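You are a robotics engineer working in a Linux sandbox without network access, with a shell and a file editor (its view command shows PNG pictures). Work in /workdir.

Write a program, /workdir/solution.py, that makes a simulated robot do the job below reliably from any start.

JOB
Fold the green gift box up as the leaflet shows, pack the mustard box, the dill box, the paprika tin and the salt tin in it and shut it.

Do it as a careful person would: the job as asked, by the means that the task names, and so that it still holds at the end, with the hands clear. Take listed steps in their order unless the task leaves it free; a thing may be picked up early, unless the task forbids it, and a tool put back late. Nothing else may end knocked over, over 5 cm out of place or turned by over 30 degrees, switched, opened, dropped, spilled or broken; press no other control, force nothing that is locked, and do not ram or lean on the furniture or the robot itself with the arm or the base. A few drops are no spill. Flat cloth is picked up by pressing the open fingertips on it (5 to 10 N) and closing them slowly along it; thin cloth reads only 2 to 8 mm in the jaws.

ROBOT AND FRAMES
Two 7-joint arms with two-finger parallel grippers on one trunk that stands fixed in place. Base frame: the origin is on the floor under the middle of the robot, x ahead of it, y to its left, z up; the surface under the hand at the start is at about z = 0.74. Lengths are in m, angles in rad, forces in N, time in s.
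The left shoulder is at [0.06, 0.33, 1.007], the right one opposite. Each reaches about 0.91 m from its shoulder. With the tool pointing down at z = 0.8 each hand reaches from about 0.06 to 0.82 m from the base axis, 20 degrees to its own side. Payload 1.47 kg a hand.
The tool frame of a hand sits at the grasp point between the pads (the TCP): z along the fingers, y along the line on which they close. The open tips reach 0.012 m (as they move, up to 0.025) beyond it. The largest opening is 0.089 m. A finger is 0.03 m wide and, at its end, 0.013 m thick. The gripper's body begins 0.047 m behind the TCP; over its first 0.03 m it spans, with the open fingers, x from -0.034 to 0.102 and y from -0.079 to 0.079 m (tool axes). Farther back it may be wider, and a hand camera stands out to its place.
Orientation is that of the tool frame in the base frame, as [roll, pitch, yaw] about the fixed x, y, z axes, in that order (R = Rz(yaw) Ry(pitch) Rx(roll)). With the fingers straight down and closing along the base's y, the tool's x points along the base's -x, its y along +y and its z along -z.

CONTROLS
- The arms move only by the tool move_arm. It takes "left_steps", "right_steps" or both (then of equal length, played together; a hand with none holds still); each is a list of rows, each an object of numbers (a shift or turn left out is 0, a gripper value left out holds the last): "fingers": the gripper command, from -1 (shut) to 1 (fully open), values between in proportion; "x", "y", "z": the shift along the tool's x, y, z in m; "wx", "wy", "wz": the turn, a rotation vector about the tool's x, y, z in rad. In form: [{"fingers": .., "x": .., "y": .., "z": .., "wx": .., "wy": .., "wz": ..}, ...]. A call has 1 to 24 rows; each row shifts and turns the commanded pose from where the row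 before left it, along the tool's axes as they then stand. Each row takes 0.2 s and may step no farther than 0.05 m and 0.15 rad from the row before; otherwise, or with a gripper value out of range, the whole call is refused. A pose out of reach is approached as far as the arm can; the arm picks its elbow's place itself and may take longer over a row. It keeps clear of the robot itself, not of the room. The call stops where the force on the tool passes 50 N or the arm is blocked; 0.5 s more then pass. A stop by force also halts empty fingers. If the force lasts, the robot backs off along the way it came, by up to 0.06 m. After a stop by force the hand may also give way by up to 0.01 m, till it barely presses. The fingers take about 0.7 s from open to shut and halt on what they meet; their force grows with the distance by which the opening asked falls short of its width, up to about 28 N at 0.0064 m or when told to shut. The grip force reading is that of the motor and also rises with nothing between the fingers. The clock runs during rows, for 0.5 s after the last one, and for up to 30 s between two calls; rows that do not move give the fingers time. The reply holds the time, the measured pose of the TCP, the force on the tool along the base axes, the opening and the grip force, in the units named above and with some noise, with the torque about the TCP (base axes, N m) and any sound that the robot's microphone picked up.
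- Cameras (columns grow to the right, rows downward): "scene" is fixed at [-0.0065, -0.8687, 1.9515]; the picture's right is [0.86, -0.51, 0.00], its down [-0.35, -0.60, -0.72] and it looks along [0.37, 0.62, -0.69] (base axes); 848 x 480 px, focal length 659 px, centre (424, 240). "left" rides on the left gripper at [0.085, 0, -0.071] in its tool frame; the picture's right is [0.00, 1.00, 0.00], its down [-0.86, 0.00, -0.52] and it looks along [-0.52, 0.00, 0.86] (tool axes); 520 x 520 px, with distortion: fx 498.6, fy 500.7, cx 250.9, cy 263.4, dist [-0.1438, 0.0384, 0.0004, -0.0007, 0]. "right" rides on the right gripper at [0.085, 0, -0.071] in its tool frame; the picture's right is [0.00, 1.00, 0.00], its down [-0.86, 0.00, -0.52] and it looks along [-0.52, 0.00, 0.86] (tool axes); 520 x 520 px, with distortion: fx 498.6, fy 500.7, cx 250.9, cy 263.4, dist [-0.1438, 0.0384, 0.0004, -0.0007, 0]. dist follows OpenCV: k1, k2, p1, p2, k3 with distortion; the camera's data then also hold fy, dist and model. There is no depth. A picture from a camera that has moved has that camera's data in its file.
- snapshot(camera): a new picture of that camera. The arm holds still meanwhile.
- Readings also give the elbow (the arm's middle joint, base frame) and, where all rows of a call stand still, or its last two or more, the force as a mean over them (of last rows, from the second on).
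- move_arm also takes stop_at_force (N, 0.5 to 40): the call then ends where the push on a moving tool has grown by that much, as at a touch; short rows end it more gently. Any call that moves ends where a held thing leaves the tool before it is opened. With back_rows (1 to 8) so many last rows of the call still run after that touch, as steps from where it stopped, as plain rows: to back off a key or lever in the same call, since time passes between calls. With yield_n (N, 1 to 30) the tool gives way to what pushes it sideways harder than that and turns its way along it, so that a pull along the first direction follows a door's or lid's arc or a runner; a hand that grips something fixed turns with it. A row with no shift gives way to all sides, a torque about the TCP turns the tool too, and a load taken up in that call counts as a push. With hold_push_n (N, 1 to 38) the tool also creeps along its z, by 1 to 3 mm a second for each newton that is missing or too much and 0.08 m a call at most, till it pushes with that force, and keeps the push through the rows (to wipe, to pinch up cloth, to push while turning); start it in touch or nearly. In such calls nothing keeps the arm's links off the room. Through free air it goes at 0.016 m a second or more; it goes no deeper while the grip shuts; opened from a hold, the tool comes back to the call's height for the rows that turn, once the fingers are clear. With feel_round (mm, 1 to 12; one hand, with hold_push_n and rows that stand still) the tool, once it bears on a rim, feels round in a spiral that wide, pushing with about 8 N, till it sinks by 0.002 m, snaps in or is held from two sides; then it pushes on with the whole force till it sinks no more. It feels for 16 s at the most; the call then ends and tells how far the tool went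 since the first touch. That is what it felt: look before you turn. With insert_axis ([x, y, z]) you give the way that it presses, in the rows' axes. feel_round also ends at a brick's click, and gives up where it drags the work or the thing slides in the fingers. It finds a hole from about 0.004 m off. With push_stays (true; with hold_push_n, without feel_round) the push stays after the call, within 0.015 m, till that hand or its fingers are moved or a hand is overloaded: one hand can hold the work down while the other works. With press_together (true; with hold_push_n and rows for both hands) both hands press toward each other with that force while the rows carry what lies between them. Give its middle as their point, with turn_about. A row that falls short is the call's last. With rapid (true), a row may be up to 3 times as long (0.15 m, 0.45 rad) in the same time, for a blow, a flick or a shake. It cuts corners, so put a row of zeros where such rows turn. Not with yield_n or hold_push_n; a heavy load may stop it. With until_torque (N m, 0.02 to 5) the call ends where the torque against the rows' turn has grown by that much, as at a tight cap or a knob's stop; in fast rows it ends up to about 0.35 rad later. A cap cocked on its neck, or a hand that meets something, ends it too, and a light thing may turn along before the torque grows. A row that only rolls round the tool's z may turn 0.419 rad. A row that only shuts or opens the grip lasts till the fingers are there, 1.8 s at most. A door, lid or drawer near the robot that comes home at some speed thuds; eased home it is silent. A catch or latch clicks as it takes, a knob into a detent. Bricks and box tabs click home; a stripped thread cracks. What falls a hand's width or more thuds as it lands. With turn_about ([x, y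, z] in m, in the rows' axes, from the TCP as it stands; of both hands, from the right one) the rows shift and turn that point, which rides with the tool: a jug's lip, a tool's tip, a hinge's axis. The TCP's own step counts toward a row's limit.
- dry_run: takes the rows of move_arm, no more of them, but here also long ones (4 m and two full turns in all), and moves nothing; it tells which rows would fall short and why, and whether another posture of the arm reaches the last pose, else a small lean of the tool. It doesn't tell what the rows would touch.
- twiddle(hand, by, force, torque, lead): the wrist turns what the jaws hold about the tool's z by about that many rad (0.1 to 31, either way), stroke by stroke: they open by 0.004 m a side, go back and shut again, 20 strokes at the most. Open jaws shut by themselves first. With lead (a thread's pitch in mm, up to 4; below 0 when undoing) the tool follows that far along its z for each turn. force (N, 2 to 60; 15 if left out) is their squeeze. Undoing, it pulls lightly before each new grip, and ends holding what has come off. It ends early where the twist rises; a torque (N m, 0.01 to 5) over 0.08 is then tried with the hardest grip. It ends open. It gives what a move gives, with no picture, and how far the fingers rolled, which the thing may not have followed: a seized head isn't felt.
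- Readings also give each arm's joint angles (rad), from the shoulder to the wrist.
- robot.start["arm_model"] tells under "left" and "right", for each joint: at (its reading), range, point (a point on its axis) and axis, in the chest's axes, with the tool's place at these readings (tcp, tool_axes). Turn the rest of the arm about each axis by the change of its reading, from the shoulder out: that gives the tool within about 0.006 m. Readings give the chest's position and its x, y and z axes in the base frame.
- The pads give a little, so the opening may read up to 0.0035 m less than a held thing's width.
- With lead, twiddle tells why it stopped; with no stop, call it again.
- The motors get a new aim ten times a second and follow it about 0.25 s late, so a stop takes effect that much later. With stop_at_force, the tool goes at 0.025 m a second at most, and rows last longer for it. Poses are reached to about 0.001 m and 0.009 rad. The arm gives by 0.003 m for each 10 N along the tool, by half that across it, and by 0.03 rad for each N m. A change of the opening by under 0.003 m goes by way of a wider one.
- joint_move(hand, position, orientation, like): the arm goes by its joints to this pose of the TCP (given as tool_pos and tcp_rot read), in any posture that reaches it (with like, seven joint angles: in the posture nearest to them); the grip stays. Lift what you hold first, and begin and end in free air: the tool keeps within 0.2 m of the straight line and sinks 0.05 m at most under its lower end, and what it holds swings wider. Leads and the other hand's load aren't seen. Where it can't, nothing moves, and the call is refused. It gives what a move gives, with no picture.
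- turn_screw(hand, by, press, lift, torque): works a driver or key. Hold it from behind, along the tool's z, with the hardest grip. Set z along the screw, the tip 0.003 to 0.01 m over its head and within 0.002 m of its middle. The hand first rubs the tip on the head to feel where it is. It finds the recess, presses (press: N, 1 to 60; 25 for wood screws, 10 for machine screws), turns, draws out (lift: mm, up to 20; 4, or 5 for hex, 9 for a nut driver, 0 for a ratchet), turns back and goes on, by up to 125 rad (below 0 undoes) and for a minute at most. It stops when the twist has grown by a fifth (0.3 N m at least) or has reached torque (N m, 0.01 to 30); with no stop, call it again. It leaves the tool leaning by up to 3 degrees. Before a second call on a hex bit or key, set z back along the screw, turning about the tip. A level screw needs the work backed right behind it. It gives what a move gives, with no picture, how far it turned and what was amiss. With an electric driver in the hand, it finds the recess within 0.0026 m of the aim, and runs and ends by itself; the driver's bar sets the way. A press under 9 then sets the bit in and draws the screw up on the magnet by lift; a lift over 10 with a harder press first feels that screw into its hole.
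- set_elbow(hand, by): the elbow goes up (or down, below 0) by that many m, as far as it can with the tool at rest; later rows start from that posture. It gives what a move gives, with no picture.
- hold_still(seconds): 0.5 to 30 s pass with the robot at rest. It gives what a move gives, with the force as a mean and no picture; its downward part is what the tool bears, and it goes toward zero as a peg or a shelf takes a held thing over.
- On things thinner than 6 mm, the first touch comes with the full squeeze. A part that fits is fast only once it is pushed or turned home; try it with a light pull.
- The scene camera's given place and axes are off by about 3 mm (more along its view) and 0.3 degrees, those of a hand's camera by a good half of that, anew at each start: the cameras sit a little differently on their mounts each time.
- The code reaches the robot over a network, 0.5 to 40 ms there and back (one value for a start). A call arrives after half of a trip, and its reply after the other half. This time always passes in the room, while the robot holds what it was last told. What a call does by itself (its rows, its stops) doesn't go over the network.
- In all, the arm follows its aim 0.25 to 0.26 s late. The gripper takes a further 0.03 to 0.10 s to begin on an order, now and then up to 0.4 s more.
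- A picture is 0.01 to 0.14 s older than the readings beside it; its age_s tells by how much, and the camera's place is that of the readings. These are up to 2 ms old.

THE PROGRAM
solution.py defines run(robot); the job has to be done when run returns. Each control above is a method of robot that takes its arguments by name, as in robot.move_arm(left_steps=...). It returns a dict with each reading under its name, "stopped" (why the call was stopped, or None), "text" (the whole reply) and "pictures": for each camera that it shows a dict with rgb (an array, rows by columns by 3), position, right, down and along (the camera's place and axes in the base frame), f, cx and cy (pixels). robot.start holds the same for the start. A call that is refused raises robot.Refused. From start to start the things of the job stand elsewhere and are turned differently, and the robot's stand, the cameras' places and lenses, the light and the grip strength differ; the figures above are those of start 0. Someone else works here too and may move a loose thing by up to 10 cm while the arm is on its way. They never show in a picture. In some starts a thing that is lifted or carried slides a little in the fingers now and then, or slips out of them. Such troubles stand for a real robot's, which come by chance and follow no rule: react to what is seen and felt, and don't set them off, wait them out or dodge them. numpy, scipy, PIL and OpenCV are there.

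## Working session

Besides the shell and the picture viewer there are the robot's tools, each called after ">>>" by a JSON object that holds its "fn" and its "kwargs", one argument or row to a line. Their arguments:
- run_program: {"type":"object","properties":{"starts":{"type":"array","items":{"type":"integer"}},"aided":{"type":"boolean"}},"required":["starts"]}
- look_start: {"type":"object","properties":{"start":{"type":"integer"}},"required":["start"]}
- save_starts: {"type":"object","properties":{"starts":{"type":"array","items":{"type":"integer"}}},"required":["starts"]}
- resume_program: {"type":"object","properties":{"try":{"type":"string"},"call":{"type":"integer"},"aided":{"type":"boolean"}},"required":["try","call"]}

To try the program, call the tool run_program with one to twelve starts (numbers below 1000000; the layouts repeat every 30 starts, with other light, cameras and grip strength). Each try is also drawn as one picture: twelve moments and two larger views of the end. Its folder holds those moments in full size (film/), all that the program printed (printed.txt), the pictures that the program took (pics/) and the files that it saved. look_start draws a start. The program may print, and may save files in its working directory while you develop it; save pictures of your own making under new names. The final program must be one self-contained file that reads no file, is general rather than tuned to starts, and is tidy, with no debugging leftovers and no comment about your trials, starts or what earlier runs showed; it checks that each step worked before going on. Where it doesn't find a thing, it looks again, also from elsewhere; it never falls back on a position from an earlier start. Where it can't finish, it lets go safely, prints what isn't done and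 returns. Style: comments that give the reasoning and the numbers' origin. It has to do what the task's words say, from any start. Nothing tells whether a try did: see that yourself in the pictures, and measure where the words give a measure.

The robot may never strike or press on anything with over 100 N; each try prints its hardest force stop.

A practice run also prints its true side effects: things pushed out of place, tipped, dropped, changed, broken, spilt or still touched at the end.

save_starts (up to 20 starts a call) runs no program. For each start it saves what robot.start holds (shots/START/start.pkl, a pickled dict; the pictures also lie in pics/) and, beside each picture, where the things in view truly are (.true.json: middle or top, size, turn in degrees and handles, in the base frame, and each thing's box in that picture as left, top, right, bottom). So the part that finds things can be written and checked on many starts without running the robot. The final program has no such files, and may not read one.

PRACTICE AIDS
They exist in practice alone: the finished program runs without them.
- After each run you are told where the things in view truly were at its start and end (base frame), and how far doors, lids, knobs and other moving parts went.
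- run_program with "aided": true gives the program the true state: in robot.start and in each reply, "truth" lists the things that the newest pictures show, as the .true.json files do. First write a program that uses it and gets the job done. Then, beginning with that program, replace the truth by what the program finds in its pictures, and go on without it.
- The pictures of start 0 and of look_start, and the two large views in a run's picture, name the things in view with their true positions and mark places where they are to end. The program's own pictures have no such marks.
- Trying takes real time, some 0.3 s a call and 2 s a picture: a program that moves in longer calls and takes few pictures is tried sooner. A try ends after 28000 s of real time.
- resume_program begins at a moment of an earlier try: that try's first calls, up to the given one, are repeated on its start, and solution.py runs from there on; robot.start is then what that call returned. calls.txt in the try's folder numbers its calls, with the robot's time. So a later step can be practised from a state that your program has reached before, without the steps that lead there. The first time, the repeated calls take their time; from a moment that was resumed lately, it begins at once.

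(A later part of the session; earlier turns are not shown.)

```bash
cd /workdir; cat src/a_geometry.py src/b_arms.py
```

```text
import contextlib
import functools
import itertools
import math
import re
from collections import namedtuple

import cv2
import numpy as np
from scipy.spatial.transform import Rotation

# ---------------------------------------------------------------------------
# Geometry. Lengths are in mm and angles in degrees; only the class Arms talks
# to the robot in m and rad.
# ---------------------------------------------------------------------------

U, V, UP = np.eye(3)
OTHER = {"left": "right", "right": "left"}
TABLE = 740.0       # height of the table's top

# A pose of the TCP, and the opening that goes with it (None: as it is).
Pose = namedtuple("Pose", "p R opening", defaults=[None])


class Failed(Exception):
    """A step could not be done."""


def sin(a):
    return math.sin(math.radians(a))


def cos(a):
    return math.cos(math.radians(a))


def wrap(a):
    return (a + 180) % 360 - 180


def vec(*v):
    return np.array(v, float)


def unit(v):
    return np.asarray(v, float) / np.linalg.norm(v)


def turn(axis, angle):
    return cv2.Rodrigues(unit(axis) * math.radians(angle))[0]


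def turn_between(R0, R1):
    """The rotation vector (rad, in the axes of R0) that leads from R0 to R1."""
    return cv2.Rodrigues(R0.T @ R1)[0].ravel()


def between_poses(a, b, share):
    return Pose(a.p + share * (b.p - a.p), a.R @ cv2.Rodrigues(share * turn_between(a.R, b.R))[0])


def axes(z, x):
    """Tool axes with the fingers along z and the camera as near to x as can be."""
    z = unit(z)
    x = unit(np.asarray(x, float) - z * np.dot(x, z))
    return np.column_stack([x, np.cross(z, x), z])


def leaning(towards, angle):
    """The fingers' direction when the wrist leans from upright towards a level direction."""
    return -unit([towards[0], towards[1], 0]) * sin(angle) - UP * cos(angle)


def tip_length(opening):
    """How far the tips stand beyond the TCP. They ride on 55 mm links: 12 mm open, 24.5 mm shut."""
    return math.sqrt(55 ** 2 - (opening / 2 - 9) ** 2) - 29.76


def shifted(pose, by):
    return pose._replace(p=pose.p + by)


def swung(pose, spot, axis, angle):
    """The pose turned about a spot that is given in its own axes."""
    arm, R = pose.R @ spot, turn(axis, angle)
    return pose._replace(p=pose.p + arm - R @ arm, R=R @ pose.R)


def backed(pose, by):
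    """The pose drawn back along its own fingers."""
    return shifted(pose, -by * pose.R[:, 2])


# ---------------------------------------------------------------------------
# The blank, measured in rectified pictures. Box axes: u to the right, v towards
# the lid, w up, from the middle of the floor's underside.
# ---------------------------------------------------------------------------

CARD = 3.0                          # thickness; the creases lie half way up
HALF_U, HALF_V = 98.0, 56.5         # creases round the floor
WALL = 61.0                         # height of front and back wall
EAR_U = 95.0                        # creases of the ears
SIDE, STRIP, INNER = 61.5, 6.8, 59.2    # outer wall, wall top, inner wall
LID, TUCK = 110.0, 54.5
WING_U = 87.5                       # creases of the lid's wings
FLAP_U = HALF_U + SIDE + STRIP + INNER      # end of a flat side flap
TUCK_V = HALF_V + WALL + LID + TUCK         # end of the flat tuck flap

# A panel hangs on its parent by a crease; `out` is the way it points while flat.
Panel = namedtuple("Panel", "parent crease out outline")


def blank_panels():
    def mirrored(half):
        return half + [(-u, v) for u, v in reversed(half)]

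    top_v, lid_v = HALF_V + WALL, HALF_V + WALL + LID
    notch = [(11 * cos(a), 11 * sin(a) - top_v) for a in (0, 30, 60, 80)]
    panels = {
        "floor": Panel(None, None, None, mirrored([(HALF_U, -HALF_V), (HALF_U, HALF_V)])),
        "front": Panel("floor", (0, -HALF_V), (0, -1), mirrored([(EAR_U, -HALF_V), (EAR_U, -top_v)] + notch)),
        "back": Panel("floor", (0, HALF_V), (0, 1), mirrored([(EAR_U, HALF_V), (EAR_U, top_v)])),
        "lid": Panel("back", (0, top_v), (0, 1), mirrored([(WING_U, top_v), (WING_U, lid_v)])),
        "tuck": Panel("lid", (0, lid_v), (0, 1),
                      mirrored([(82.5, lid_v), (82.5, 262), (80, 272), (72.5, 279.5), (62.5, TUCK_V)])),
    }
    ear = [(EAR_U, 59.5), (143.5, 59.5), (147.5, 63.5), (147.5, 100), (123, 114.5), (EAR_U, 114.5)]
    wing = [(WING_U, 119), (103, 124.5), (121, 139.5), (139, 166), (139, 202), (WING_U, 220)]
    for s in (-1, 1):
        for wall, f in (("front", -1), ("back", 1)):
            panels[wall + " ear", s] = Panel(wall, (s * EAR_U, 0), (s, 0), [(s * u, f * v) for u, v in ear])
        panels["wing", s] = Panel("lid", (s * WING_U, 0), (s, 0), [(s * u, v) for u, v in wing])
        parent, u = "floor", HALF_U
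        for name, width, near, far in (("outer", SIDE, 57.5, 57.5), ("strip", STRIP, 53.5, 53.5), ("inner", INNER, 53.5, 50.5)):
            outline = [(s * u, -near), (s * (u + width), -far), (s * (u + width), far), (s * u, near)]
            panels[name, s] = Panel(parent, (s * u, 0), (s, 0), outline)
            parent, u = (name, s), u + width
    return panels


PANELS = blank_panels()


class Box:
    """Where the box lies and how far each crease is folded (0 is flat, inwards counts up)."""

    def __init__(self, x, y, yaw, folds=None):
        self.x, self.y, self.yaw = x, y, yaw
        self.folds = dict(folds or {})
        self.origin = vec(x, y, TABLE)
        self.R = turn(UP, yaw)

    def at(self, x, y, yaw):
        return Box(x, y, yaw, self.folds)

    def folded(self, folds):
        return Box(self.x, self.y, self.yaw, {**self.folds, **folds})

    def to_base(self, points):
        return np.asarray(points, float) @ self.R.T + self.origin

    def from_base(self, points):
        return (np.asarray(points, float) - self.origin) @ self.R

    def frames(self):
        """For each panel (R, t), which take its points on the flat blank to the base frame."""
        frames = {"floor": (self.R, self.origin)}
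        for name, panel in PANELS.items():
            if panel.parent:
                R, t = frames[panel.parent]
                crease = vec(*panel.crease, CARD / 2)
                fold = turn((panel.out[1], -panel.out[0], 0), self.folds.get(name, 0.0))
                frames[name] = (R @ fold, t + R @ (crease - fold @ crease))
        return frames

    def pose(self, point, z, x, opening, spot=(0, 0)):
        """The pose that puts a spot of the fingertips (tool x, y) on a point; all in box axes."""
        R = self.R @ axes(z, x)
        return Pose(self.to_base(point) - R @ vec(*spot, tip_length(opening)), R, opening)


# ---------------------------------------------------------------------------
# The arms: their reach, the room they take, and their moves.
# ---------------------------------------------------------------------------

EASY, DOABLE = 0.9, 1.4     # strains of an arm: one to plan for, and one to put up with


class Chain:
    """The kinematics of one arm, from the model that the robot gives."""

    def __init__(self, model, chest, chest_axes):
        A = np.array(chest_axes, float).T
        self.zero = np.array(model["at"])
        self.low, self.high = (np.array(model["range"]) + (0.1, -0.1)).T
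        self.points = 1000 * (np.array(model["point"]) @ A.T + chest)
        self.axes = np.array([unit(A @ a) for a in model["axis"]])
        self.tcp = 1000 * (A @ model["tcp"] + chest)
        self.R = Rotation.from_matrix(A @ np.array(model["tool_axes"]).T).as_matrix()
        self.shoulder = self.points[0]
        self.twists = np.zeros((7, 4, 4))       # how points move as each joint begins to turn
        self.twists[:, :3, :3] = np.cross(np.eye(3), self.axes[:, None])
        self.twists[:, :3, 3] = np.cross(self.points, self.axes)

    def forward(self, q):
        """The TCP's pose, and for each joint the matrix that takes its link from the model's place to its own."""
        angles = (q - self.zero)[:, None, None]
        links = np.eye(4) + np.sin(angles) * self.twists + (1 - np.cos(angles)) * (self.twists @ self.twists)
        for i in range(1, 7):
            links[i] = links[i - 1] @ links[i]
        R, t = links[6, :3, :3], links[6, :3, 3]
        return Pose(R @ self.tcp + t, R @ self.R), links

    def jacobian(self, q):
        """The TCP's pose, and how fast it shifts (in m) and turns as each joint turns."""
        pose, links = self.forward(q)
        R, t = links[:, :3, :3], links[:, :3, 3]
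        shifts = R @ (self.twists[:, :3, :3] @ ((pose.p - t)[:, None] @ R).transpose(0, 2, 1) + self.twists[:, :3, 3:])
        return pose, shifts[:, :, 0].T / 1000, (R @ self.axes[:, :, None])[:, :, 0].T

    def near(self, pose, q):
        """Joint angles for the pose, found from q, with the elbow up; None if there are none."""
        q = np.array(q, float)
        for i in range(40):
            now, shifts, turns = self.jacobian(q)
            miss = np.concatenate([(pose.p - now.p) / 1000, 0.3 * now.R @ turn_between(now.R, pose.R)])
            J = np.vstack([shifts, 0.3 * turns])
            inverse = J.T @ np.linalg.inv(J @ J.T + 1e-4 * np.eye(6))
            step = inverse @ miss
            if i < 30:      # the spare freedom goes to untwisting the upper arm, which lifts the elbow
                spare = np.eye(7)[2] - inverse @ J[:, 2]
                step -= (q[2] + step[2]) * spare / max(spare[2], 0.3)
            size = np.abs(step).max()
            q = np.clip(q + step * 0.5 / max(size, 0.5), self.low, self.high)
            if size < 2e-3:
                break
        return q if np.linalg.norm(miss) < 3e-3 else None

    def strain(self, q):
        """Low for an easy posture: elbow up and bent, wrist away from its stops."""
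        return (2 * abs(q[2]) + 0.2 * abs(q[4]) + 0.1 * abs(q[6]) + 3 * max(0, abs(q[6]) - 2.7)
                + 3 * max(0, 0.95 - q[3]) + 2 * max(0, 0.3 - q[5]))

    def solve(self, pose):
        """The easiest posture for the pose, or None."""
        d = pose.p - 250 * pose.R[:, 2] - self.shoulder
        if np.linalg.norm(d) > 740:     # upper arm 293, forearm 351, wrist offset 76
            return None
        swing = math.atan2(d[1], d[0]) * self.axes[0][2]
        found = [self.near(pose, [swing, 0.2, 0, 1.8, 0, 1.2, roll]) for roll in (-1.6, 1.6)]
        return min((q for q in found if q is not None), key=self.strain, default=None)

    def follow(self, poses):
        """Postures along a path, or None if some part of it is out of reach."""
        postures = [self.solve(poses[0])]
        for pose in poses[1:]:
            if postures[-1] is not None:
                postures.append(self.near(pose, postures[-1]))
        return None if postures[-1] is None else postures

    def balls(self, q, opening, sway=0):
        """Balls that fill out the hand and the forearm, if the elbow may be `sway` mm off its place."""
        pose, links = self.forward(q)
        elbow, wrist = (links[i, :3] @ (*self.points[i], 1) for i in (3, 5))
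        return np.vstack([hand_balls(pose._replace(opening=opening)), np.linspace((*wrist, 55), (*elbow, 55 + sway), 5)])


def hand_balls(pose):
    """Balls (x, y, z, radius) that fill out the wrist, the camera and the fingers; sized from pictures."""
    h, t = pose.opening / 2, tip_length(pose.opening)
    balls = [(0, 0, -160, 48), (0, 0, -220, 52), (-40, 0, -98, 27), (88, 0, -85, 22), (60, 0, -105, 15)]
    for s in (-1, 1):
        balls += [(0, s * (h + 4), t - 12, 14), (0, s * (h + 8), t - 34, 16), (0, s * (h + 19), t - 54, 16),
                  (0, s * 68, -54, 14), (0, s * 64, -78, 18), (0, s * 24, -72, 27), (0, s * 16, -112, 38)]
    balls = np.array(balls, float)
    balls[:, :3] = balls[:, :3] @ pose.R.T + pose.p
    return balls


# A block is something to keep clear of: its middle, its axes and its half sizes.
Block = namedtuple("Block", "middle R half")


def card_blocks(box, names=PANELS):
    blocks, frames = [], box.frames()
    for name in names:
        (R, t), outline = frames[name], np.array(PANELS[name].outline)
        low, high = np.r_[outline.min(0), 0], np.r_[outline.max(0), CARD]
        blocks.append(Block(R @ (low + high) / 2 + t, R, (high - low) / 2))
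    return blocks


def gap_to_blocks(balls, blocks):
    middles, Rs, halves = (np.array(part) for part in zip(*blocks))
    local = np.einsum("bnj,bjk->bnk", balls[None, :, :3] - middles[:, None], Rs)
    outside = np.maximum(np.abs(local) - halves[:, None], 0)
    return (np.linalg.norm(outside, axis=2) - balls[:, 3]).min()


def gap_between(balls, others):
    apart = np.linalg.norm(balls[:, None, :3] - others[None, :, :3], axis=2)
    return (apart - balls[:, 3:] - others[:, 3]).min()


class Arms:
    """Turns paths of poses into the robot's rows and keeps track of where the arms are aimed."""

    def __init__(self, robot):
        self.robot = robot
        self.reading = start = robot.start
        self.chains = {hand: Chain(start["arm_model"][hand], start["chest position"], start["chest axes"])
                       for hand in OTHER}
        self.aim = {hand: self.pose(hand) for hand in OTHER}
        self.unsure = set()     # hands whose aim the robot has moved by itself
        self.holding = {}       # the force (a vector) with which a hand holds the work down
        self.clicks = 0         # how many have been heard

    def call(self, control, **arguments):
        reply = getattr(self.robot, control)(**arguments)
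        self.clicks += str(reply.get("heard")).count("click")
        return reply

    def pose(self, hand):
        R = Rotation.from_euler("xyz", self.reading[hand + "_tcp_rot"]).as_matrix()
        return Pose(1000 * np.array(self.reading[hand + "_tool_pos"]), R)

    def opening(self, hand):
        return 1000 * self.reading[hand + "_opening"]

    def tip(self, hand):
        pose = self.pose(hand)
        return pose.p + pose.R[:, 2] * tip_length(self.opening(hand))

    def force(self, hand):
        return np.array(self.reading.get(hand + "_mean force", self.reading[hand + "_ft_force"]))

    def joints(self, hand):
        return np.array(self.reading[hand + "_joint angles"])

    def balls(self, hand):
        return self.chains[hand].balls(self.joints(hand), self.opening(hand))

    def give(self, hand):
        """The matrix of how far the hand gives, in mm for each newton: each joint by 1 mrad for a N m, and
        0.26 mm on top of that (fitted to pushes on a table). It does not give straight along the force."""
        shifts = self.chains[hand].jacobian(self.joints(hand))[1]
        return shifts @ shifts.T + 0.26 * np.eye(3)

    def steps(self, hand, path, speed):
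        """The path cut into poses a row apart: `speed` mm and 0.14 rad at most (the robot allows 0.15)."""
        last, steps = self.aim[hand], []
        for pose in path:
            angle = np.linalg.norm(turn_between(last.R, pose.R))
            n = max(1, math.ceil(np.linalg.norm(pose.p - last.p) / speed), math.ceil(angle / 0.14))
            steps += [between_poses(last, pose, k / n)._replace(opening=pose.opening) for k in range(1, n + 1)]
            last = pose
        return steps

    def send(self, hand, steps, **options):
        """One call of move_arm. Returns why it stopped, or None."""
        rows, last = [], self.aim[hand]
        self.holding.pop(hand, None)
        for pose in steps:
            values = np.r_[last.R.T @ (pose.p - last.p) / 1000, turn_between(last.R, pose.R)]
            rows.append(dict(zip(("x", "y", "z", "wx", "wy", "wz"), values.tolist())))
            if pose.opening is not None:
                rows[-1]["fingers"] = float(np.clip(pose.opening / 44.5 - 1, -1, 1))
            last = pose
        self.reading = self.call("move_arm", **{hand + "_steps": rows}, **options)
        stopped, fell_short = self.reading["stopped"], "out of reach" in self.reading["text"]
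        if fell_short and not stopped and np.linalg.norm(self.pose(hand).p - last.p) > 10:
            stopped = "sent out of its reach"
        # Rows count from the robot's own aim, which can't be read. The pose shows it to about 1 mm,
        # and less well under a load, so a reading is only blended in unless the robot has moved the aim.
        force = self.force(hand)
        loaded = np.linalg.norm(force) > 1.5
        share = 1.0 if stopped or fell_short or hand in self.unsure else 0.0 if loaded else 0.4
        self.aim[hand] = between_poses(last, shifted(self.pose(hand), -self.give(hand) @ force * loaded), share)
        if not loaded:
            self.unsure.discard(hand)
        # A jolt on either hand ends the push of the one that holds the work down; it is then taken up anew.
        other = OTHER[hand]
        if other in self.holding and self.force(other)[2] < -0.5 * self.holding[other][2]:
            self.aim[other] = self.pose(other)
            self.hold_down(other, self.holding[other])
        return stopped

    def move(self, hand, path, speed=45, holding=False):
        """Follows the path. Card that both fingers touched counts as a held thing, and the robot
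        halts when it leaves them; unless something is meant to be held, the move then goes on."""
        steps = self.steps(hand, path, speed)
        while steps:
            stopped = self.send(hand, steps[:24])
            if not stopped:
                steps = steps[24:]
            elif "held thing" in stopped and not holding or f"({OTHER[hand]} hand)" in stopped:
                row = re.search(r"row (\d+)", stopped)
                steps = self.steps(hand, steps[min(int(row.group(1)) if row else 24, 24, len(steps)) - 1:], speed)
            else:
                raise Failed(f"the {hand} hand was {stopped}")

    def hold_down(self, hand, force):
        """An outstretched arm gives so far that the robot takes it for blocked; it then has to push less."""
        for share in (1, 0.85, 0.7):
            if not self.push(hand, [self.aim[hand]] * 12, share * force, push_stays=True):
                break
        self.holding[hand] = share * force

    def push(self, hand, path, force, in_touch=True, **options):
        """Follows a short path while pushing with a steady force. Returns why it stopped, or None.

        In touch, the aim has to creep the way that the arm gives, or the force would come out askew."""
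        axis = unit(self.give(hand) @ force if in_touch else force)
        steps = self.steps(hand, path, 45)
        self.unsure.add(hand)
        stopped = self.send(hand, steps, hold_push_n=float(force @ axis), insert_axis=(self.aim[hand].R.T @ axis).tolist(), **options)
        if not stopped:
            self.aim[hand] = self.aim[hand]._replace(R=steps[-1].R)
        return stopped

    def touch(self, hand, pose, newtons=2):
        """Creeps towards the pose; true if something was met on the way."""
        return bool(self.send(hand, self.steps(hand, [pose], 2)[:24], stop_at_force=newtons))

    def grip(self, hand, opening):
        """Sets the fingers and returns the opening at which they came to rest."""
        self.move(hand, [self.aim[hand]._replace(opening=opening)])
        return self.opening(hand)

    def wait(self, seconds):
        self.reading = self.call("hold_still", seconds=seconds)

    def travel(self, hand, goal, blocks, holding=False):
        """Goes through free air to the pose, clear of the blocks and of the other arm.

        The way is planned in joint angles, so that the wrist unwinds the right way round and
        the elbow stays up; it is then sent as rows."""
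        chain, others = self.chains[hand], self.balls(OTHER[hand])
        opening = max(self.opening(hand), goal.opening or 0)
        first, last = self.joints(hand), chain.solve(goal)
        if last is None or gap_between(chain.balls(last, opening), others) < 0:
            raise Failed(f"the {hand} hand cannot get to {goal.p.round()}")

        def between(q0, q1):
            n = math.ceil(max(np.abs(q1 - q0).max() / 0.05, 1))
            return [q0 + (q1 - q0) * k / n for k in range(1, n + 1)]

        def gap(q):
            balls = chain.balls(q, opening)
            return min(gap_to_blocks(balls, blocks), gap_between(balls, others) - 15)

        def drawn_back(q):
            """The posture itself, and ones with the hand drawn back, higher or nearer to the shoulder.
            A load is not taken nearer, where it would hang beyond the table's edge."""
            pose = chain.forward(q)[0]
            home = unit((chain.shoulder - pose.p) * [1, 1, 0]) * (not holding)
            found = [chain.near(shifted(backed(pose, back), UP * up + home * nearer), q) for back, up, nearer
                     in ((70, 0, 0), (0, 90, 20), (0, 60, 120), (90, 90, 40), (0, 180, 60), (0, 260, 140))]
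            return [q] + [v for v in found if v is not None]

        def length(way):
            return sum(np.abs(b - a).max() for a, b in zip(way, way[1:]))

        # The ends may lie closer to the work than the 25 mm wanted on the way.
        ends = [(chain.forward(q)[0].p, gap(q) - 3) for q in (first, last)]

        def clear(q):
            p = chain.forward(q)[0].p
            return gap(q) >= min(25, *(least + 0.1 * np.linalg.norm(p - end) for end, least in ends))

        ways = sorted(([first, a, b, last] for a in drawn_back(first) for b in drawn_back(last)), key=length)
        for way in ways:
            postures = [q for a, b in zip(way, way[1:]) if a is not b for q in between(a, b)]
            if all(map(clear, postures)):
                break
        else:
            raise Failed(f"no free way for the {hand} hand to {goal.p.round()}")
        path = [chain.forward(q)[0]._replace(opening=goal.opening) for q in postures[:-1]]
        self.move(hand, thinned(self.aim[hand], path + [goal]), holding=holding)


def thinned(start, path):
    """Leaves out poses of a dense path as long as each row stays within the robot's limits."""
    kept = [start]
    for pose, following in zip(path, path[1:]):
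        if (np.linalg.norm(following.p - kept[-1].p) > 45
                or np.linalg.norm(turn_between(kept[-1].R, following.R)) > 0.14):
            kept.append(pose)
    return kept[1:] + path[-1:]
```

```bash
cd /workdir; cat src/c_vision.py src/d_scene.py
```

```text
# ---------------------------------------------------------------------------
# Seeing. A thing is found by its colour, and then measured by fitting the
# silhouette of its known shape to the pictures.
# ---------------------------------------------------------------------------

AGREED = 0.7        # a silhouette that fits agrees to 0.9 or more, a wrong one to about 0.3


def ramp(values, no, yes):
    """0 at `no` and beyond, 1 at `yes` and beyond."""
    return np.clip((values - no) / (yes - no), 0, 1)


def square(size):
    return np.ones((size, size), np.uint8)


def filled(shape, polygons):
    image = np.zeros(shape, np.uint8)
    for polygon in polygons:
        cv2.fillPoly(image, [np.round(16 * polygon).astype(np.int32)], 1, shift=4)
    return np.float32(image)


class Picture:
    """A picture without its lens distortion. Its colours are kept as logarithms of ratios,
    which shadows and the exposure leave alone."""

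    def __init__(self, data, robot_balls, shift):
        self.R = np.array([data["right"], data["down"], data["along"]])
        self.place = 1000 * np.array(data["position"]) + shift @ self.R
        self.K = np.array([[data["f"], 0, data["cx"]], [0, data.get("fy", data["f"]), data["cy"]], [0, 0, 1]])
        rgb = cv2.undistort(np.float32(data["rgb"]), self.K, np.array(data.get("dist", np.zeros(5)), float))
        self.rgb = cv2.GaussianBlur(rgb, (0, 0), 0.7)
        red, green, blue = cv2.split(np.log(self.rgb + 4))
        self.red_green, self.green_blue, self.light = red - green, green - blue, (red + green + blue) / 3
        self.seen = np.ones(red.shape, np.float32)      # 0 where the robot is in the way
        for ball in robot_balls:
            depth = (ball[:3] - self.place) @ self.R[2]
            if depth > 1.6 * ball[3]:
                middle = self.pixels(ball[:3]).round().astype(int).tolist()
                cv2.circle(self.seen, middle, round(1.5 * ball[3] * data["f"] / depth), 0, -1)

    def pixels(self, points):
        seen_from_here = (np.asarray(points) - self.place) @ self.R.T @ self.K.T
        return seen_from_here[..., :2] / np.maximum(seen_from_here[..., 2:], 5)

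    def middle(self, z):
        """Where the line of sight meets a level plane."""
        return self.place + self.R[2] * (z - self.place[2]) / self.R[2, 2]

    def silhouette(self, faces):
        return filled(self.seen.shape, map(self.pixels, faces))


class Map:
    """A level plane from above: 1 where some picture shows the colour, -1 where none does,
    0 where nothing is seen. Unless told otherwise, it covers all that the arms can reach."""

    def __init__(self, pictures, colour, z, middle=(620, 25), half=(380, 775), cell=3.0):
        self.cell = cell
        self.x, self.y = np.meshgrid(*(np.arange(m - h, m + h, cell) for m, h in zip(middle, half)))
        layers = []
        for picture in pictures:
            where = np.float32(picture.pixels(np.dstack([self.x, self.y, np.full(self.x.shape, z)])))
            image = np.where(picture.seen > 0, cv2.GaussianBlur(colour(picture), (0, 0), 1), np.float32("nan"))
            layers.append(cv2.remap(image, where, None, cv2.INTER_NEAREST, borderValue=math.nan))
        self.values = np.nan_to_num(2 * np.fmax.reduce(layers) - 1)

    def drawn(self, outlines, yaw, reach):
        """The outlines, turned by the yaw, as cells round the middle of a square of that reach."""
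        half, fine = math.ceil(reach / self.cell), 3
        to_cells = turn(UP, yaw)[:2, :2].T * fine / self.cell
        size = 2 * half + 1
        image = filled((fine * size,) * 2, (outline[:, :2] @ to_cells + fine * half + 1 for outline in outlines))
        return cv2.resize(image, (size, size), interpolation=cv2.INTER_AREA)

    def weighed(self, weights):
        return cv2.filter2D(self.values, -1, weights, borderType=cv2.BORDER_CONSTANT)

    def best(self, scores_at, yaws):
        """The best score, and its place (x, y, yaw)."""
        found = []
        for yaw in yaws:
            scores = scores_at(yaw)
            cell = scores.argmax()
            found.append((scores.flat[cell], vec(self.x.flat[cell], self.y.flat[cell], yaw)))
        return max(found, key=lambda item: item[0])

    def search(self, outlines, yaws):
        """The place at which a shape covers most of the colour and has least of it round about."""
        reach = max(np.linalg.norm(outline[:, :2], axis=1).max() for outline in outlines) + 5 * self.cell

        def scores_at(yaw):
            shape = self.drawn(outlines, yaw, reach)
            return self.weighed(2 * shape - cv2.dilate(shape, square(9)))

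        return self.best(scores_at, yaws)[1]


class Fit:
    """Fits a shape to pictures. `faces(values, picture)` gives its faces for the values that are sought."""

    def __init__(self, pictures, colour, faces):
        self.views = [(picture, colour(picture)) for picture in pictures]
        self.faces = faces

    def misfit(self, values, blur):
        """Where silhouette and colour differ, blurred over that many pixels. Its square is an area in pixels."""
        parts = []
        for picture, colour in self.views:
            differing = (picture.silhouette(self.faces(values, picture)) - colour) * picture.seen
            small = cv2.resize(differing, None, fx=1 / blur, fy=1 / blur, interpolation=cv2.INTER_AREA)
            parts.append(blur * cv2.GaussianBlur(small, (0, 0), 1).ravel())
        return np.concatenate(parts)

    def wrong_area(self, values):
        return float(np.square(self.misfit(values, 4)).sum())

    def refine(self, guess, steps, blurs):
        """Gauss-Newton from coarse to fine. A value's step moves its edge by about a pixel.
        A faint pull towards the guess keeps those values in place that the pictures don't show."""
        values, pull = np.array(guess, float), 0.02
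        for blur in blurs:
            moves = np.diag(steps) * blur / 2
            for _ in range(6):
                J = np.array([self.misfit(values + move, blur) - self.misfit(values - move, blur) for move in moves]) / blur
                change = np.linalg.solve(J @ J.T + (pull + 2 / blur) * np.eye(len(values)),
                                         -J @ self.misfit(values, blur) - pull * (values - guess) / steps)
                values += np.clip(change, -3 * blur, 3 * blur) * steps
                if np.abs(change).max() < 0.1 * blur:
                    break
        return values

    def agreement(self, values):
        """1 if all along the outline the colour is inside and not outside, 0 if the two don't differ."""
        good, length = 0.0, 0.0
        for picture, colour in self.views:
            shape = cv2.morphologyEx(picture.silhouette(self.faces(values, picture)), cv2.MORPH_CLOSE, square(7))
            inside = cv2.erode(shape, square(7)) - cv2.erode(shape, square(11))
            outside = cv2.dilate(shape, square(11)) - cv2.dilate(shape, square(7))
            good += ((inside * (colour > 0.5) + outside * (colour < 0.5)) * picture.seen).sum()
            length += ((inside + outside) * picture.seen).sum()
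        return 2 * good / length - 1 if length > 400 else 0.0


# The card.

def card_colour(picture):
    """Red against green is about -0.4 on the card, 0 on grey things and 0.3 on the wood."""
    card = np.float32((picture.red_green < -0.13) & (picture.green_blue > -0.04))
    # A threshold moves a blurred edge towards its darker side. Along the outline, the card's share
    # of each pixel is therefore taken from where the pixel lies between its neighbours.
    near = cv2.getStructuringElement(cv2.MORPH_ELLIPSE, (9, 9))
    green = picture.rgb[..., 1] - picture.rgb[..., 0]
    share = (green - cv2.erode(green, near)) / (cv2.morphologyEx(green, cv2.MORPH_GRADIENT, near) + 1e-3)
    return np.where(cv2.morphologyEx(card, cv2.MORPH_GRADIENT, near) > 0, ramp(share, 0.2, 0.8), card)


def card_faces(box, eye):
    """The side of each panel that is turned to the eye. The cut edges are brown and don't count."""
    faces = []
    for name, (R, t) in box.frames().items():
        outline = np.array(PANELS[name].outline)
        w = CARD if (eye - t) @ R[:, 2] > CARD / 2 else 0.0
        faces.append(np.c_[outline, np.full(len(outline), w)] @ R.T + t)
    return faces


PLACE_STEPS = [0.8, 0.8, 0.3]       # mm, mm, degrees: about a pixel each, seen from 0.4 m


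def box_fit(pictures, box, creases=()):
    """The fit of the box's place and of these creases, the values to begin with, and the box for given values."""
    def box_of(values):
        return box.at(*values[:3]).folded(dict(zip(creases, values[3:])))

    fit = Fit(pictures, card_colour, lambda values, picture: card_faces(box_of(values), picture.place))
    return fit, vec(box.x, box.y, box.yaw, *(box.folds.get(name, 0.0) for name in creases)), box_of


def measure_box(pictures, box, creases=()):
    """The box as the pictures show it, if it is roughly where it is thought to be; else None."""
    fit, values, box_of = box_fit(pictures, box)
    fit, values, box_of = box_fit(pictures, box_of(fit.refine(values, PLACE_STEPS, (16, 8))), creases)
    # A crease may be far from where it is thought to be; another angle has to fit clearly better.
    for i in range(3, len(values)):
        others = [np.r_[values[:i], angle, values[i + 1:]] for angle in range(-50, 111, 10)]
        panel = list(PANELS).index(creases[i - 3])
        others = [other for other in others if card_faces(box_of(other), UP)[panel][:, 2].min() > TABLE - 3]
        best = min(others, key=fit.wrong_area, default=values)
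        if fit.wrong_area(best) < fit.wrong_area(values) - 250:
            values = best
    values = fit.refine(values, PLACE_STEPS + [0.6] * len(creases), (8, 4, 2))
    return box_of(values) if fit.agreement(values) > AGREED else None


def search_box(pictures, box, yaws, creases=()):
    """The box wherever the pictures show it, or None."""
    place = Map(pictures, card_colour, TABLE + CARD).search(card_faces(box.at(0, 0, 0), 2000 * UP), yaws)
    return measure_box(pictures, box.at(*place), creases)


def box_moved(picture, box):
    """Whether a picture from close by fits a box that lies 2 to 10 cm off clearly better."""
    fit, values, _ = box_fit([picture], box)
    shifts = [r * vec(cos(a), sin(a), 0) for r in (20, 40, 70, 100) for a in range(0, 360, 30)]
    return min(fit.wrong_area(values + shift) for shift in shifts) < 0.5 * fit.wrong_area(values) - 2000


def calibrated(pictures, cameras, box):
    """The flat blank, and how far each camera is from its given place (along its own axes).

    That error is about 2 mm and turns with the hand, so views with different headings show it."""
    def faces(values, picture):
        shift = values[3:].reshape(-1, 3)[list(OTHER).index(cameras[pictures.index(picture)])]
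        return [face - shift @ picture.R for face in card_faces(box.at(*values[:3]), picture.place)]

    fit = Fit(pictures, card_colour, faces)
    values = fit.refine(np.r_[box.x, box.y, box.yaw, np.zeros(6)], PLACE_STEPS + [0.8, 0.8, 2.0] * 2, (8, 4, 2))
    if fit.agreement(values) < AGREED or np.abs(values[3:].reshape(-1, 3)[:, :2]).max() > 7:
        return None     # the blank was moved between the pictures
    return box.at(*values[:3]), dict(zip(OTHER, values[3:].reshape(-1, 3)))


# The table and the tray.

def wood_colour(picture):
    """Red against blue is 0.65 or more on the wood, and 0.4 at most on the tray and the floor."""
    return ramp(picture.red_green + picture.green_blue, 0.45, 0.62) * ramp(picture.green_blue - picture.red_green, 0.45, 0.3)


def table_edge(pictures):
    """The x of the table's front edge. Card may jut out over it and tells nothing."""
    wood, card = Map(pictures, wood_colour, TABLE), Map(pictures, card_colour, TABLE)
    wood_beyond = np.cumsum((wood.values * (card.values < 0)).sum(axis=0)[::-1])
    return wood.x[0, ::-1][wood_beyond.argmax()]


def rectangle(length, width):
    return np.array([(-1, -1), (1, -1), (1, 1), (-1, 1)]) * (length / 2, width / 2)


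TRAY_SIZE = (270.0, 170.0, 12.0)
TRAY_FLOOR = 4.0


def search_tray(pictures, near):
    """The tray's place: the rectangle round the spices that is not wood."""
    view = Map(pictures, lambda picture: 1 - wood_colour(picture), TABLE + TRAY_SIZE[2], near, (200, 200))
    return view.search([rectangle(*TRAY_SIZE[:2])], range(0, 180, 3))


# The spices. Each is 18 mm high and has a white label in the middle of its coloured top.
# The ramps reach from a white thing to the colour; glare leaves about half of that.

def mustard_colour(picture):
    return ramp(picture.green_blue - picture.red_green, 0.1, 0.5) * (picture.red_green > 0)


def dill_colour(picture):
    return ramp(picture.green_blue, 0.1, -0.3)


def paprika_colour(picture):
    return ramp(picture.red_green - picture.green_blue, 0.0, 0.5)


def salt_colour(picture):
    grey = ramp(np.abs(picture.red_green) + np.abs(picture.green_blue), 0.6, 0.4)
    return grey * ramp(cv2.dilate(picture.light, square(81)) - picture.light, 0.3, 1.3)     # darker than its label


Spice = namedtuple("Spice", "colour outline label width round")
SPICE_HEIGHT = 18.0
SPICE_TOP = TABLE + TRAY_FLOOR + SPICE_HEIGHT
SPICE_BOX = rectangle(66, 42), rectangle(56, 16), 42.0, False
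SPICE_TIN = np.array([(23 * cos(a), 23 * sin(a)) for a in range(0, 360, 15)]), rectangle(29, 11), 46.0, True
SPICES = {"mustard box": Spice(mustard_colour, *SPICE_BOX), "dill box": Spice(dill_colour, *SPICE_BOX),
          "paprika tin": Spice(paprika_colour, *SPICE_TIN), "salt tin": Spice(salt_colour, *SPICE_TIN)}


def search_spice(picture, spice, top, near, reach):
    """The place (x, y, yaw) of a spice whose top is at this height, within reach of a spot; or None.

    The top must have more of the colour than both its label and its surroundings."""
    view = Map([picture], spice.colour, top, near[:2], (reach + 45,) * 2, 1.5)

    def scores_at(yaw):
        label, face, wider = (view.drawn([outline], yaw, 55) for outline in (spice.label, spice.outline, 1.35 * spice.outline))
        on_label, on_face, round_about = (view.weighed(part / part.sum()) for part in (label, face - label, wider - face))
        return np.sqrt(np.maximum(on_face - on_label, 0) * np.maximum(on_face - round_about, 0))

    score, place = view.best(scores_at, range(0, 180, 15))
    score, place = view.best(scores_at, np.arange(-8, 9, 2) + place[2])
    return place if score > 0.7 else None     # a spice scores 0.9 to 1.6, other things 0.5 at most


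# ---------------------------------------------------------------------------
# The scene: what is known of the things on the table, and the ways to look at
# them and to get to them.
# ---------------------------------------------------------------------------

SIDE_OF = {"left": 1, "right": -1}      # the sign of y on that hand's side


def view_pose(target, heading, towards, tilt):
    """The camera 430 mm from the target, from where it takes in the whole blank. The fingers point
    towards the heading, 31 degrees off the line of sight."""
    along = leaning(towards, tilt)
    R = axes(along, heading) @ turn(V, 31.2)
    return Pose(target - 430 * along - R @ vec(85, 0, -71), R, 89)


class Scene:
    def __init__(self, robot):
        self.arms = Arms(robot)
        self.shifts = dict.fromkeys(("left", "right", "scene"), np.zeros(3))
        self.busy = set()       # hands that are at work on something
        self.box = None
        self.edge = None        # x of the table's front edge
        self.tray = None        # x, y, yaw
        self.spices = {}        # x, y, yaw of those that have been found and not yet taken

    # Keeping clear.

    def obstacles(self):
        """The leaflet, which leans at the back of the table, and the tray with its spices."""
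        blocks = []
        if self.edge is not None:
            R = turn(V, 20)
            blocks.append(Block(vec(self.edge + 410, 200, TABLE) + R @ (100, 0, 160), R, vec(100, 350, 160)))
        if self.tray is not None:
            half = vec(*TRAY_SIZE[:2], SPICE_TOP - TABLE) / 2
            blocks.append(Block(vec(*self.tray[:2], TABLE + half[2]), turn(UP, self.tray[2]), half))
        return blocks

    def blocks(self):
        table = Block(vec(0, 0, TABLE - 50), np.eye(3), vec(2000, 2000, 50))
        return [table] + self.obstacles() + (card_blocks(self.box) if self.box else [])

    def rim(self):
        """The tray's rim as a string of small balls."""
        corners = rectangle(*TRAY_SIZE[:2]) @ turn(UP, self.tray[2])[:2, :2].T + self.tray[:2]
        return np.array([(*point, TABLE + 8, 3) for i in range(4) for point in np.linspace(corners[i - 1], corners[i], 25)])

    def tray_gap(self, box):
        return gap_to_blocks(self.rim(), card_blocks(box))

    def effort(self, hand, poses):
        """The arm's worst strain on its way through the poses; infinite if it can't get through."""
        chain = self.arms.chains[hand]
        if min(gap_to_blocks(hand_balls(pose), self.obstacles()) for pose in poses) < 8:
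            return math.inf
        postures = chain.follow(poses)
        return max(map(chain.strain, postures)) if postures else math.inf

    # Getting about.

    def park(self, hand):
        pose = Pose(vec(380, 440 * SIDE_OF[hand], 1040), axes(-UP, U))
        if np.linalg.norm(self.arms.aim[hand].p - pose.p) > 10:
            self.arms.travel(hand, pose, self.blocks())

    def go(self, hand, pose, holding=False):
        if OTHER[hand] not in self.busy:
            self.park(OTHER[hand])
        self.arms.travel(hand, pose, self.blocks(), holding)

    def reach(self, hand, pose, back=50):
        """Goes behind a pose at the box, makes sure that the box is still there, and comes up along the fingers."""
        self.go(hand, backed(pose, back))
        if not self.busy and box_moved(self.picture(hand), self.box):
            thought = self.box
            self.survey(hand)
            if np.linalg.norm(self.box.origin - thought.origin) > 5 or abs(self.box.yaw - thought.yaw) > 3:
                raise Failed("the box is no longer where it was")
            self.go(hand, backed(pose, back))
        self.busy.add(hand)
        self.arms.move(hand, [pose], 25)

    def withdraw(self, hand, by=70):
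        """The hand first stops straining where it stands, or it would drag the box along."""
        pose = self.arms.pose(hand)
        self.arms.move(hand, [pose, backed(pose, by)])
        self.busy.discard(hand)

    def let_go(self):
        """Takes both hands off whatever they are doing. The one that holds the work down goes last,
        unless it hems the other in."""
        for hand in 2 * sorted(self.busy, key=lambda hand: hand in self.arms.holding):
            if hand in self.busy:
                with contextlib.suppress(Failed):
                    if self.arms.opening(hand) > 1.5:
                        self.arms.grip(hand, min(self.arms.opening(hand) + 25, 89))
                    self.withdraw(hand, 100)
        if self.busy:
            raise Failed("a hand cannot be drawn back")

    # Looking.

    def picture(self, camera):
        data = self.arms.call("snapshot", camera=camera)["pictures"][camera]
        return Picture(data, np.vstack([self.arms.balls(hand) for hand in OTHER]), self.shifts[camera])

    def look_at(self, hand, target, towards=None, least_tilt=0, turns=(0, 40, -40)):
        """A picture from as nearly above the target as the arm can manage, or None. The camera stands
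        off towards the shoulder unless told otherwise."""
        chain, other = self.arms.chains[hand], OTHER[hand]
        away = unit((target - chain.shoulder) * [1, 1, 0])
        for tilt, angle in itertools.product(range(least_tilt, 46, 10), turns):
            pose = view_pose(target, turn(UP, angle) @ away, -away if towards is None else towards, tilt)
            q = chain.solve(pose)
            if q is None or chain.strain(q) > DOABLE:
                continue
            if other not in self.busy or gap_between(chain.balls(q, 89), self.arms.balls(other)) > 30:
                self.go(hand, pose)
                return self.picture(hand)
        return None

    def sweep(self, first=()):
        """Pictures of these spots, and then of the whole table, part by part."""
        for x, y in [*first, *((620, y) for y in (-200, -450, 50, 300))]:
            picture = self.look_at("left" if y > 150 else "right", vec(x, y, TABLE))
            if picture:
                yield picture

    def find_blank(self):
        """Finds the flat blank, and with its help the cameras' errors and the table's edge."""
        def views():
            yield [self.picture(camera) for camera in self.shifts]
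            for picture in self.sweep():
                yield [picture, self.picture("scene")]

        for pictures in views():
            self.box = search_box(pictures, Box(0, 0, 0), range(-180, 180, 6))
            if self.box:
                middle = self.box.to_base((0, 40, 0))
                pictures = [self.look_at("left", middle, turns=(110, -110)), self.look_at("left", middle), self.look_at("right", middle)]
                result = all(pictures) and calibrated(pictures, ("left", "left", "right"), self.box)
                if result:
                    self.box, shifts = result
                    self.shifts.update(shifts)
                    self.edge = table_edge(pictures)
                    return
        raise Failed("the flat box is not to be seen")

    def find_spices(self, names, near):
        """Looks near a spot, then all over the table. The places of their neighbours are renewed on the way."""
        for picture in self.sweep([near]):
            for name in {*names, *self.spices}:
                place = search_spice(picture, SPICES[name], SPICE_TOP, picture.middle(SPICE_TOP), 230)
                if place is not None:
                    self.spices[name] = place
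            missing = [name for name in names if name not in self.spices]
            if not missing:
                return
        raise Failed(f"the {missing[0]} is not to be seen")

    def find_tray(self):
        """Finds the spices, which are first sought beside the blank, and the tray round them."""
        self.find_spices(SPICES, (self.edge + 230, self.box.y - 400))
        middle = np.mean([place[:2] for place in self.spices.values()], axis=0)
        self.tray = search_tray([next(self.sweep([middle]))], middle)

    def survey(self, hand, creases=(), least_tilt=0, seen_from=None):
        """Measures anew where the box is and how far these creases are folded. Returns the picture.
        The camera stands off to the hand's own side, unless a direction in box axes is given."""
        if self.box.folds.get("back", 0) > 60:      # the raised lid creeps, and each degree of it would look like 1 mm
            creases = list(dict.fromkeys([*creases, "lid"]))
        for viewer, tilt in ((hand, least_tilt), (OTHER[hand], least_tilt), (hand, 30), (OTHER[hand], 30)):
            corners = np.vstack(card_faces(self.box, UP))
            middle = (corners.min(0) + corners.max(0)) / 2
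            middle = np.mean([middle, middle, *(block.middle for block in card_blocks(self.box, creases))], axis=0)
            towards = vec(-0.5, SIDE_OF[viewer], 0) if seen_from is None else self.box.R @ seen_from
            picture = self.look_at(viewer, middle, towards, tilt) or self.look_at(viewer, middle)
            box = picture and (measure_box([picture], self.box, creases)
                               or search_box([picture], self.box, self.box.yaw + np.arange(-45, 46, 5), creases))
            if box:
                self.box = box
                return picture
            self.let_go()
        raise Failed("the box is not to be seen, or not in the shape that it should have")
```

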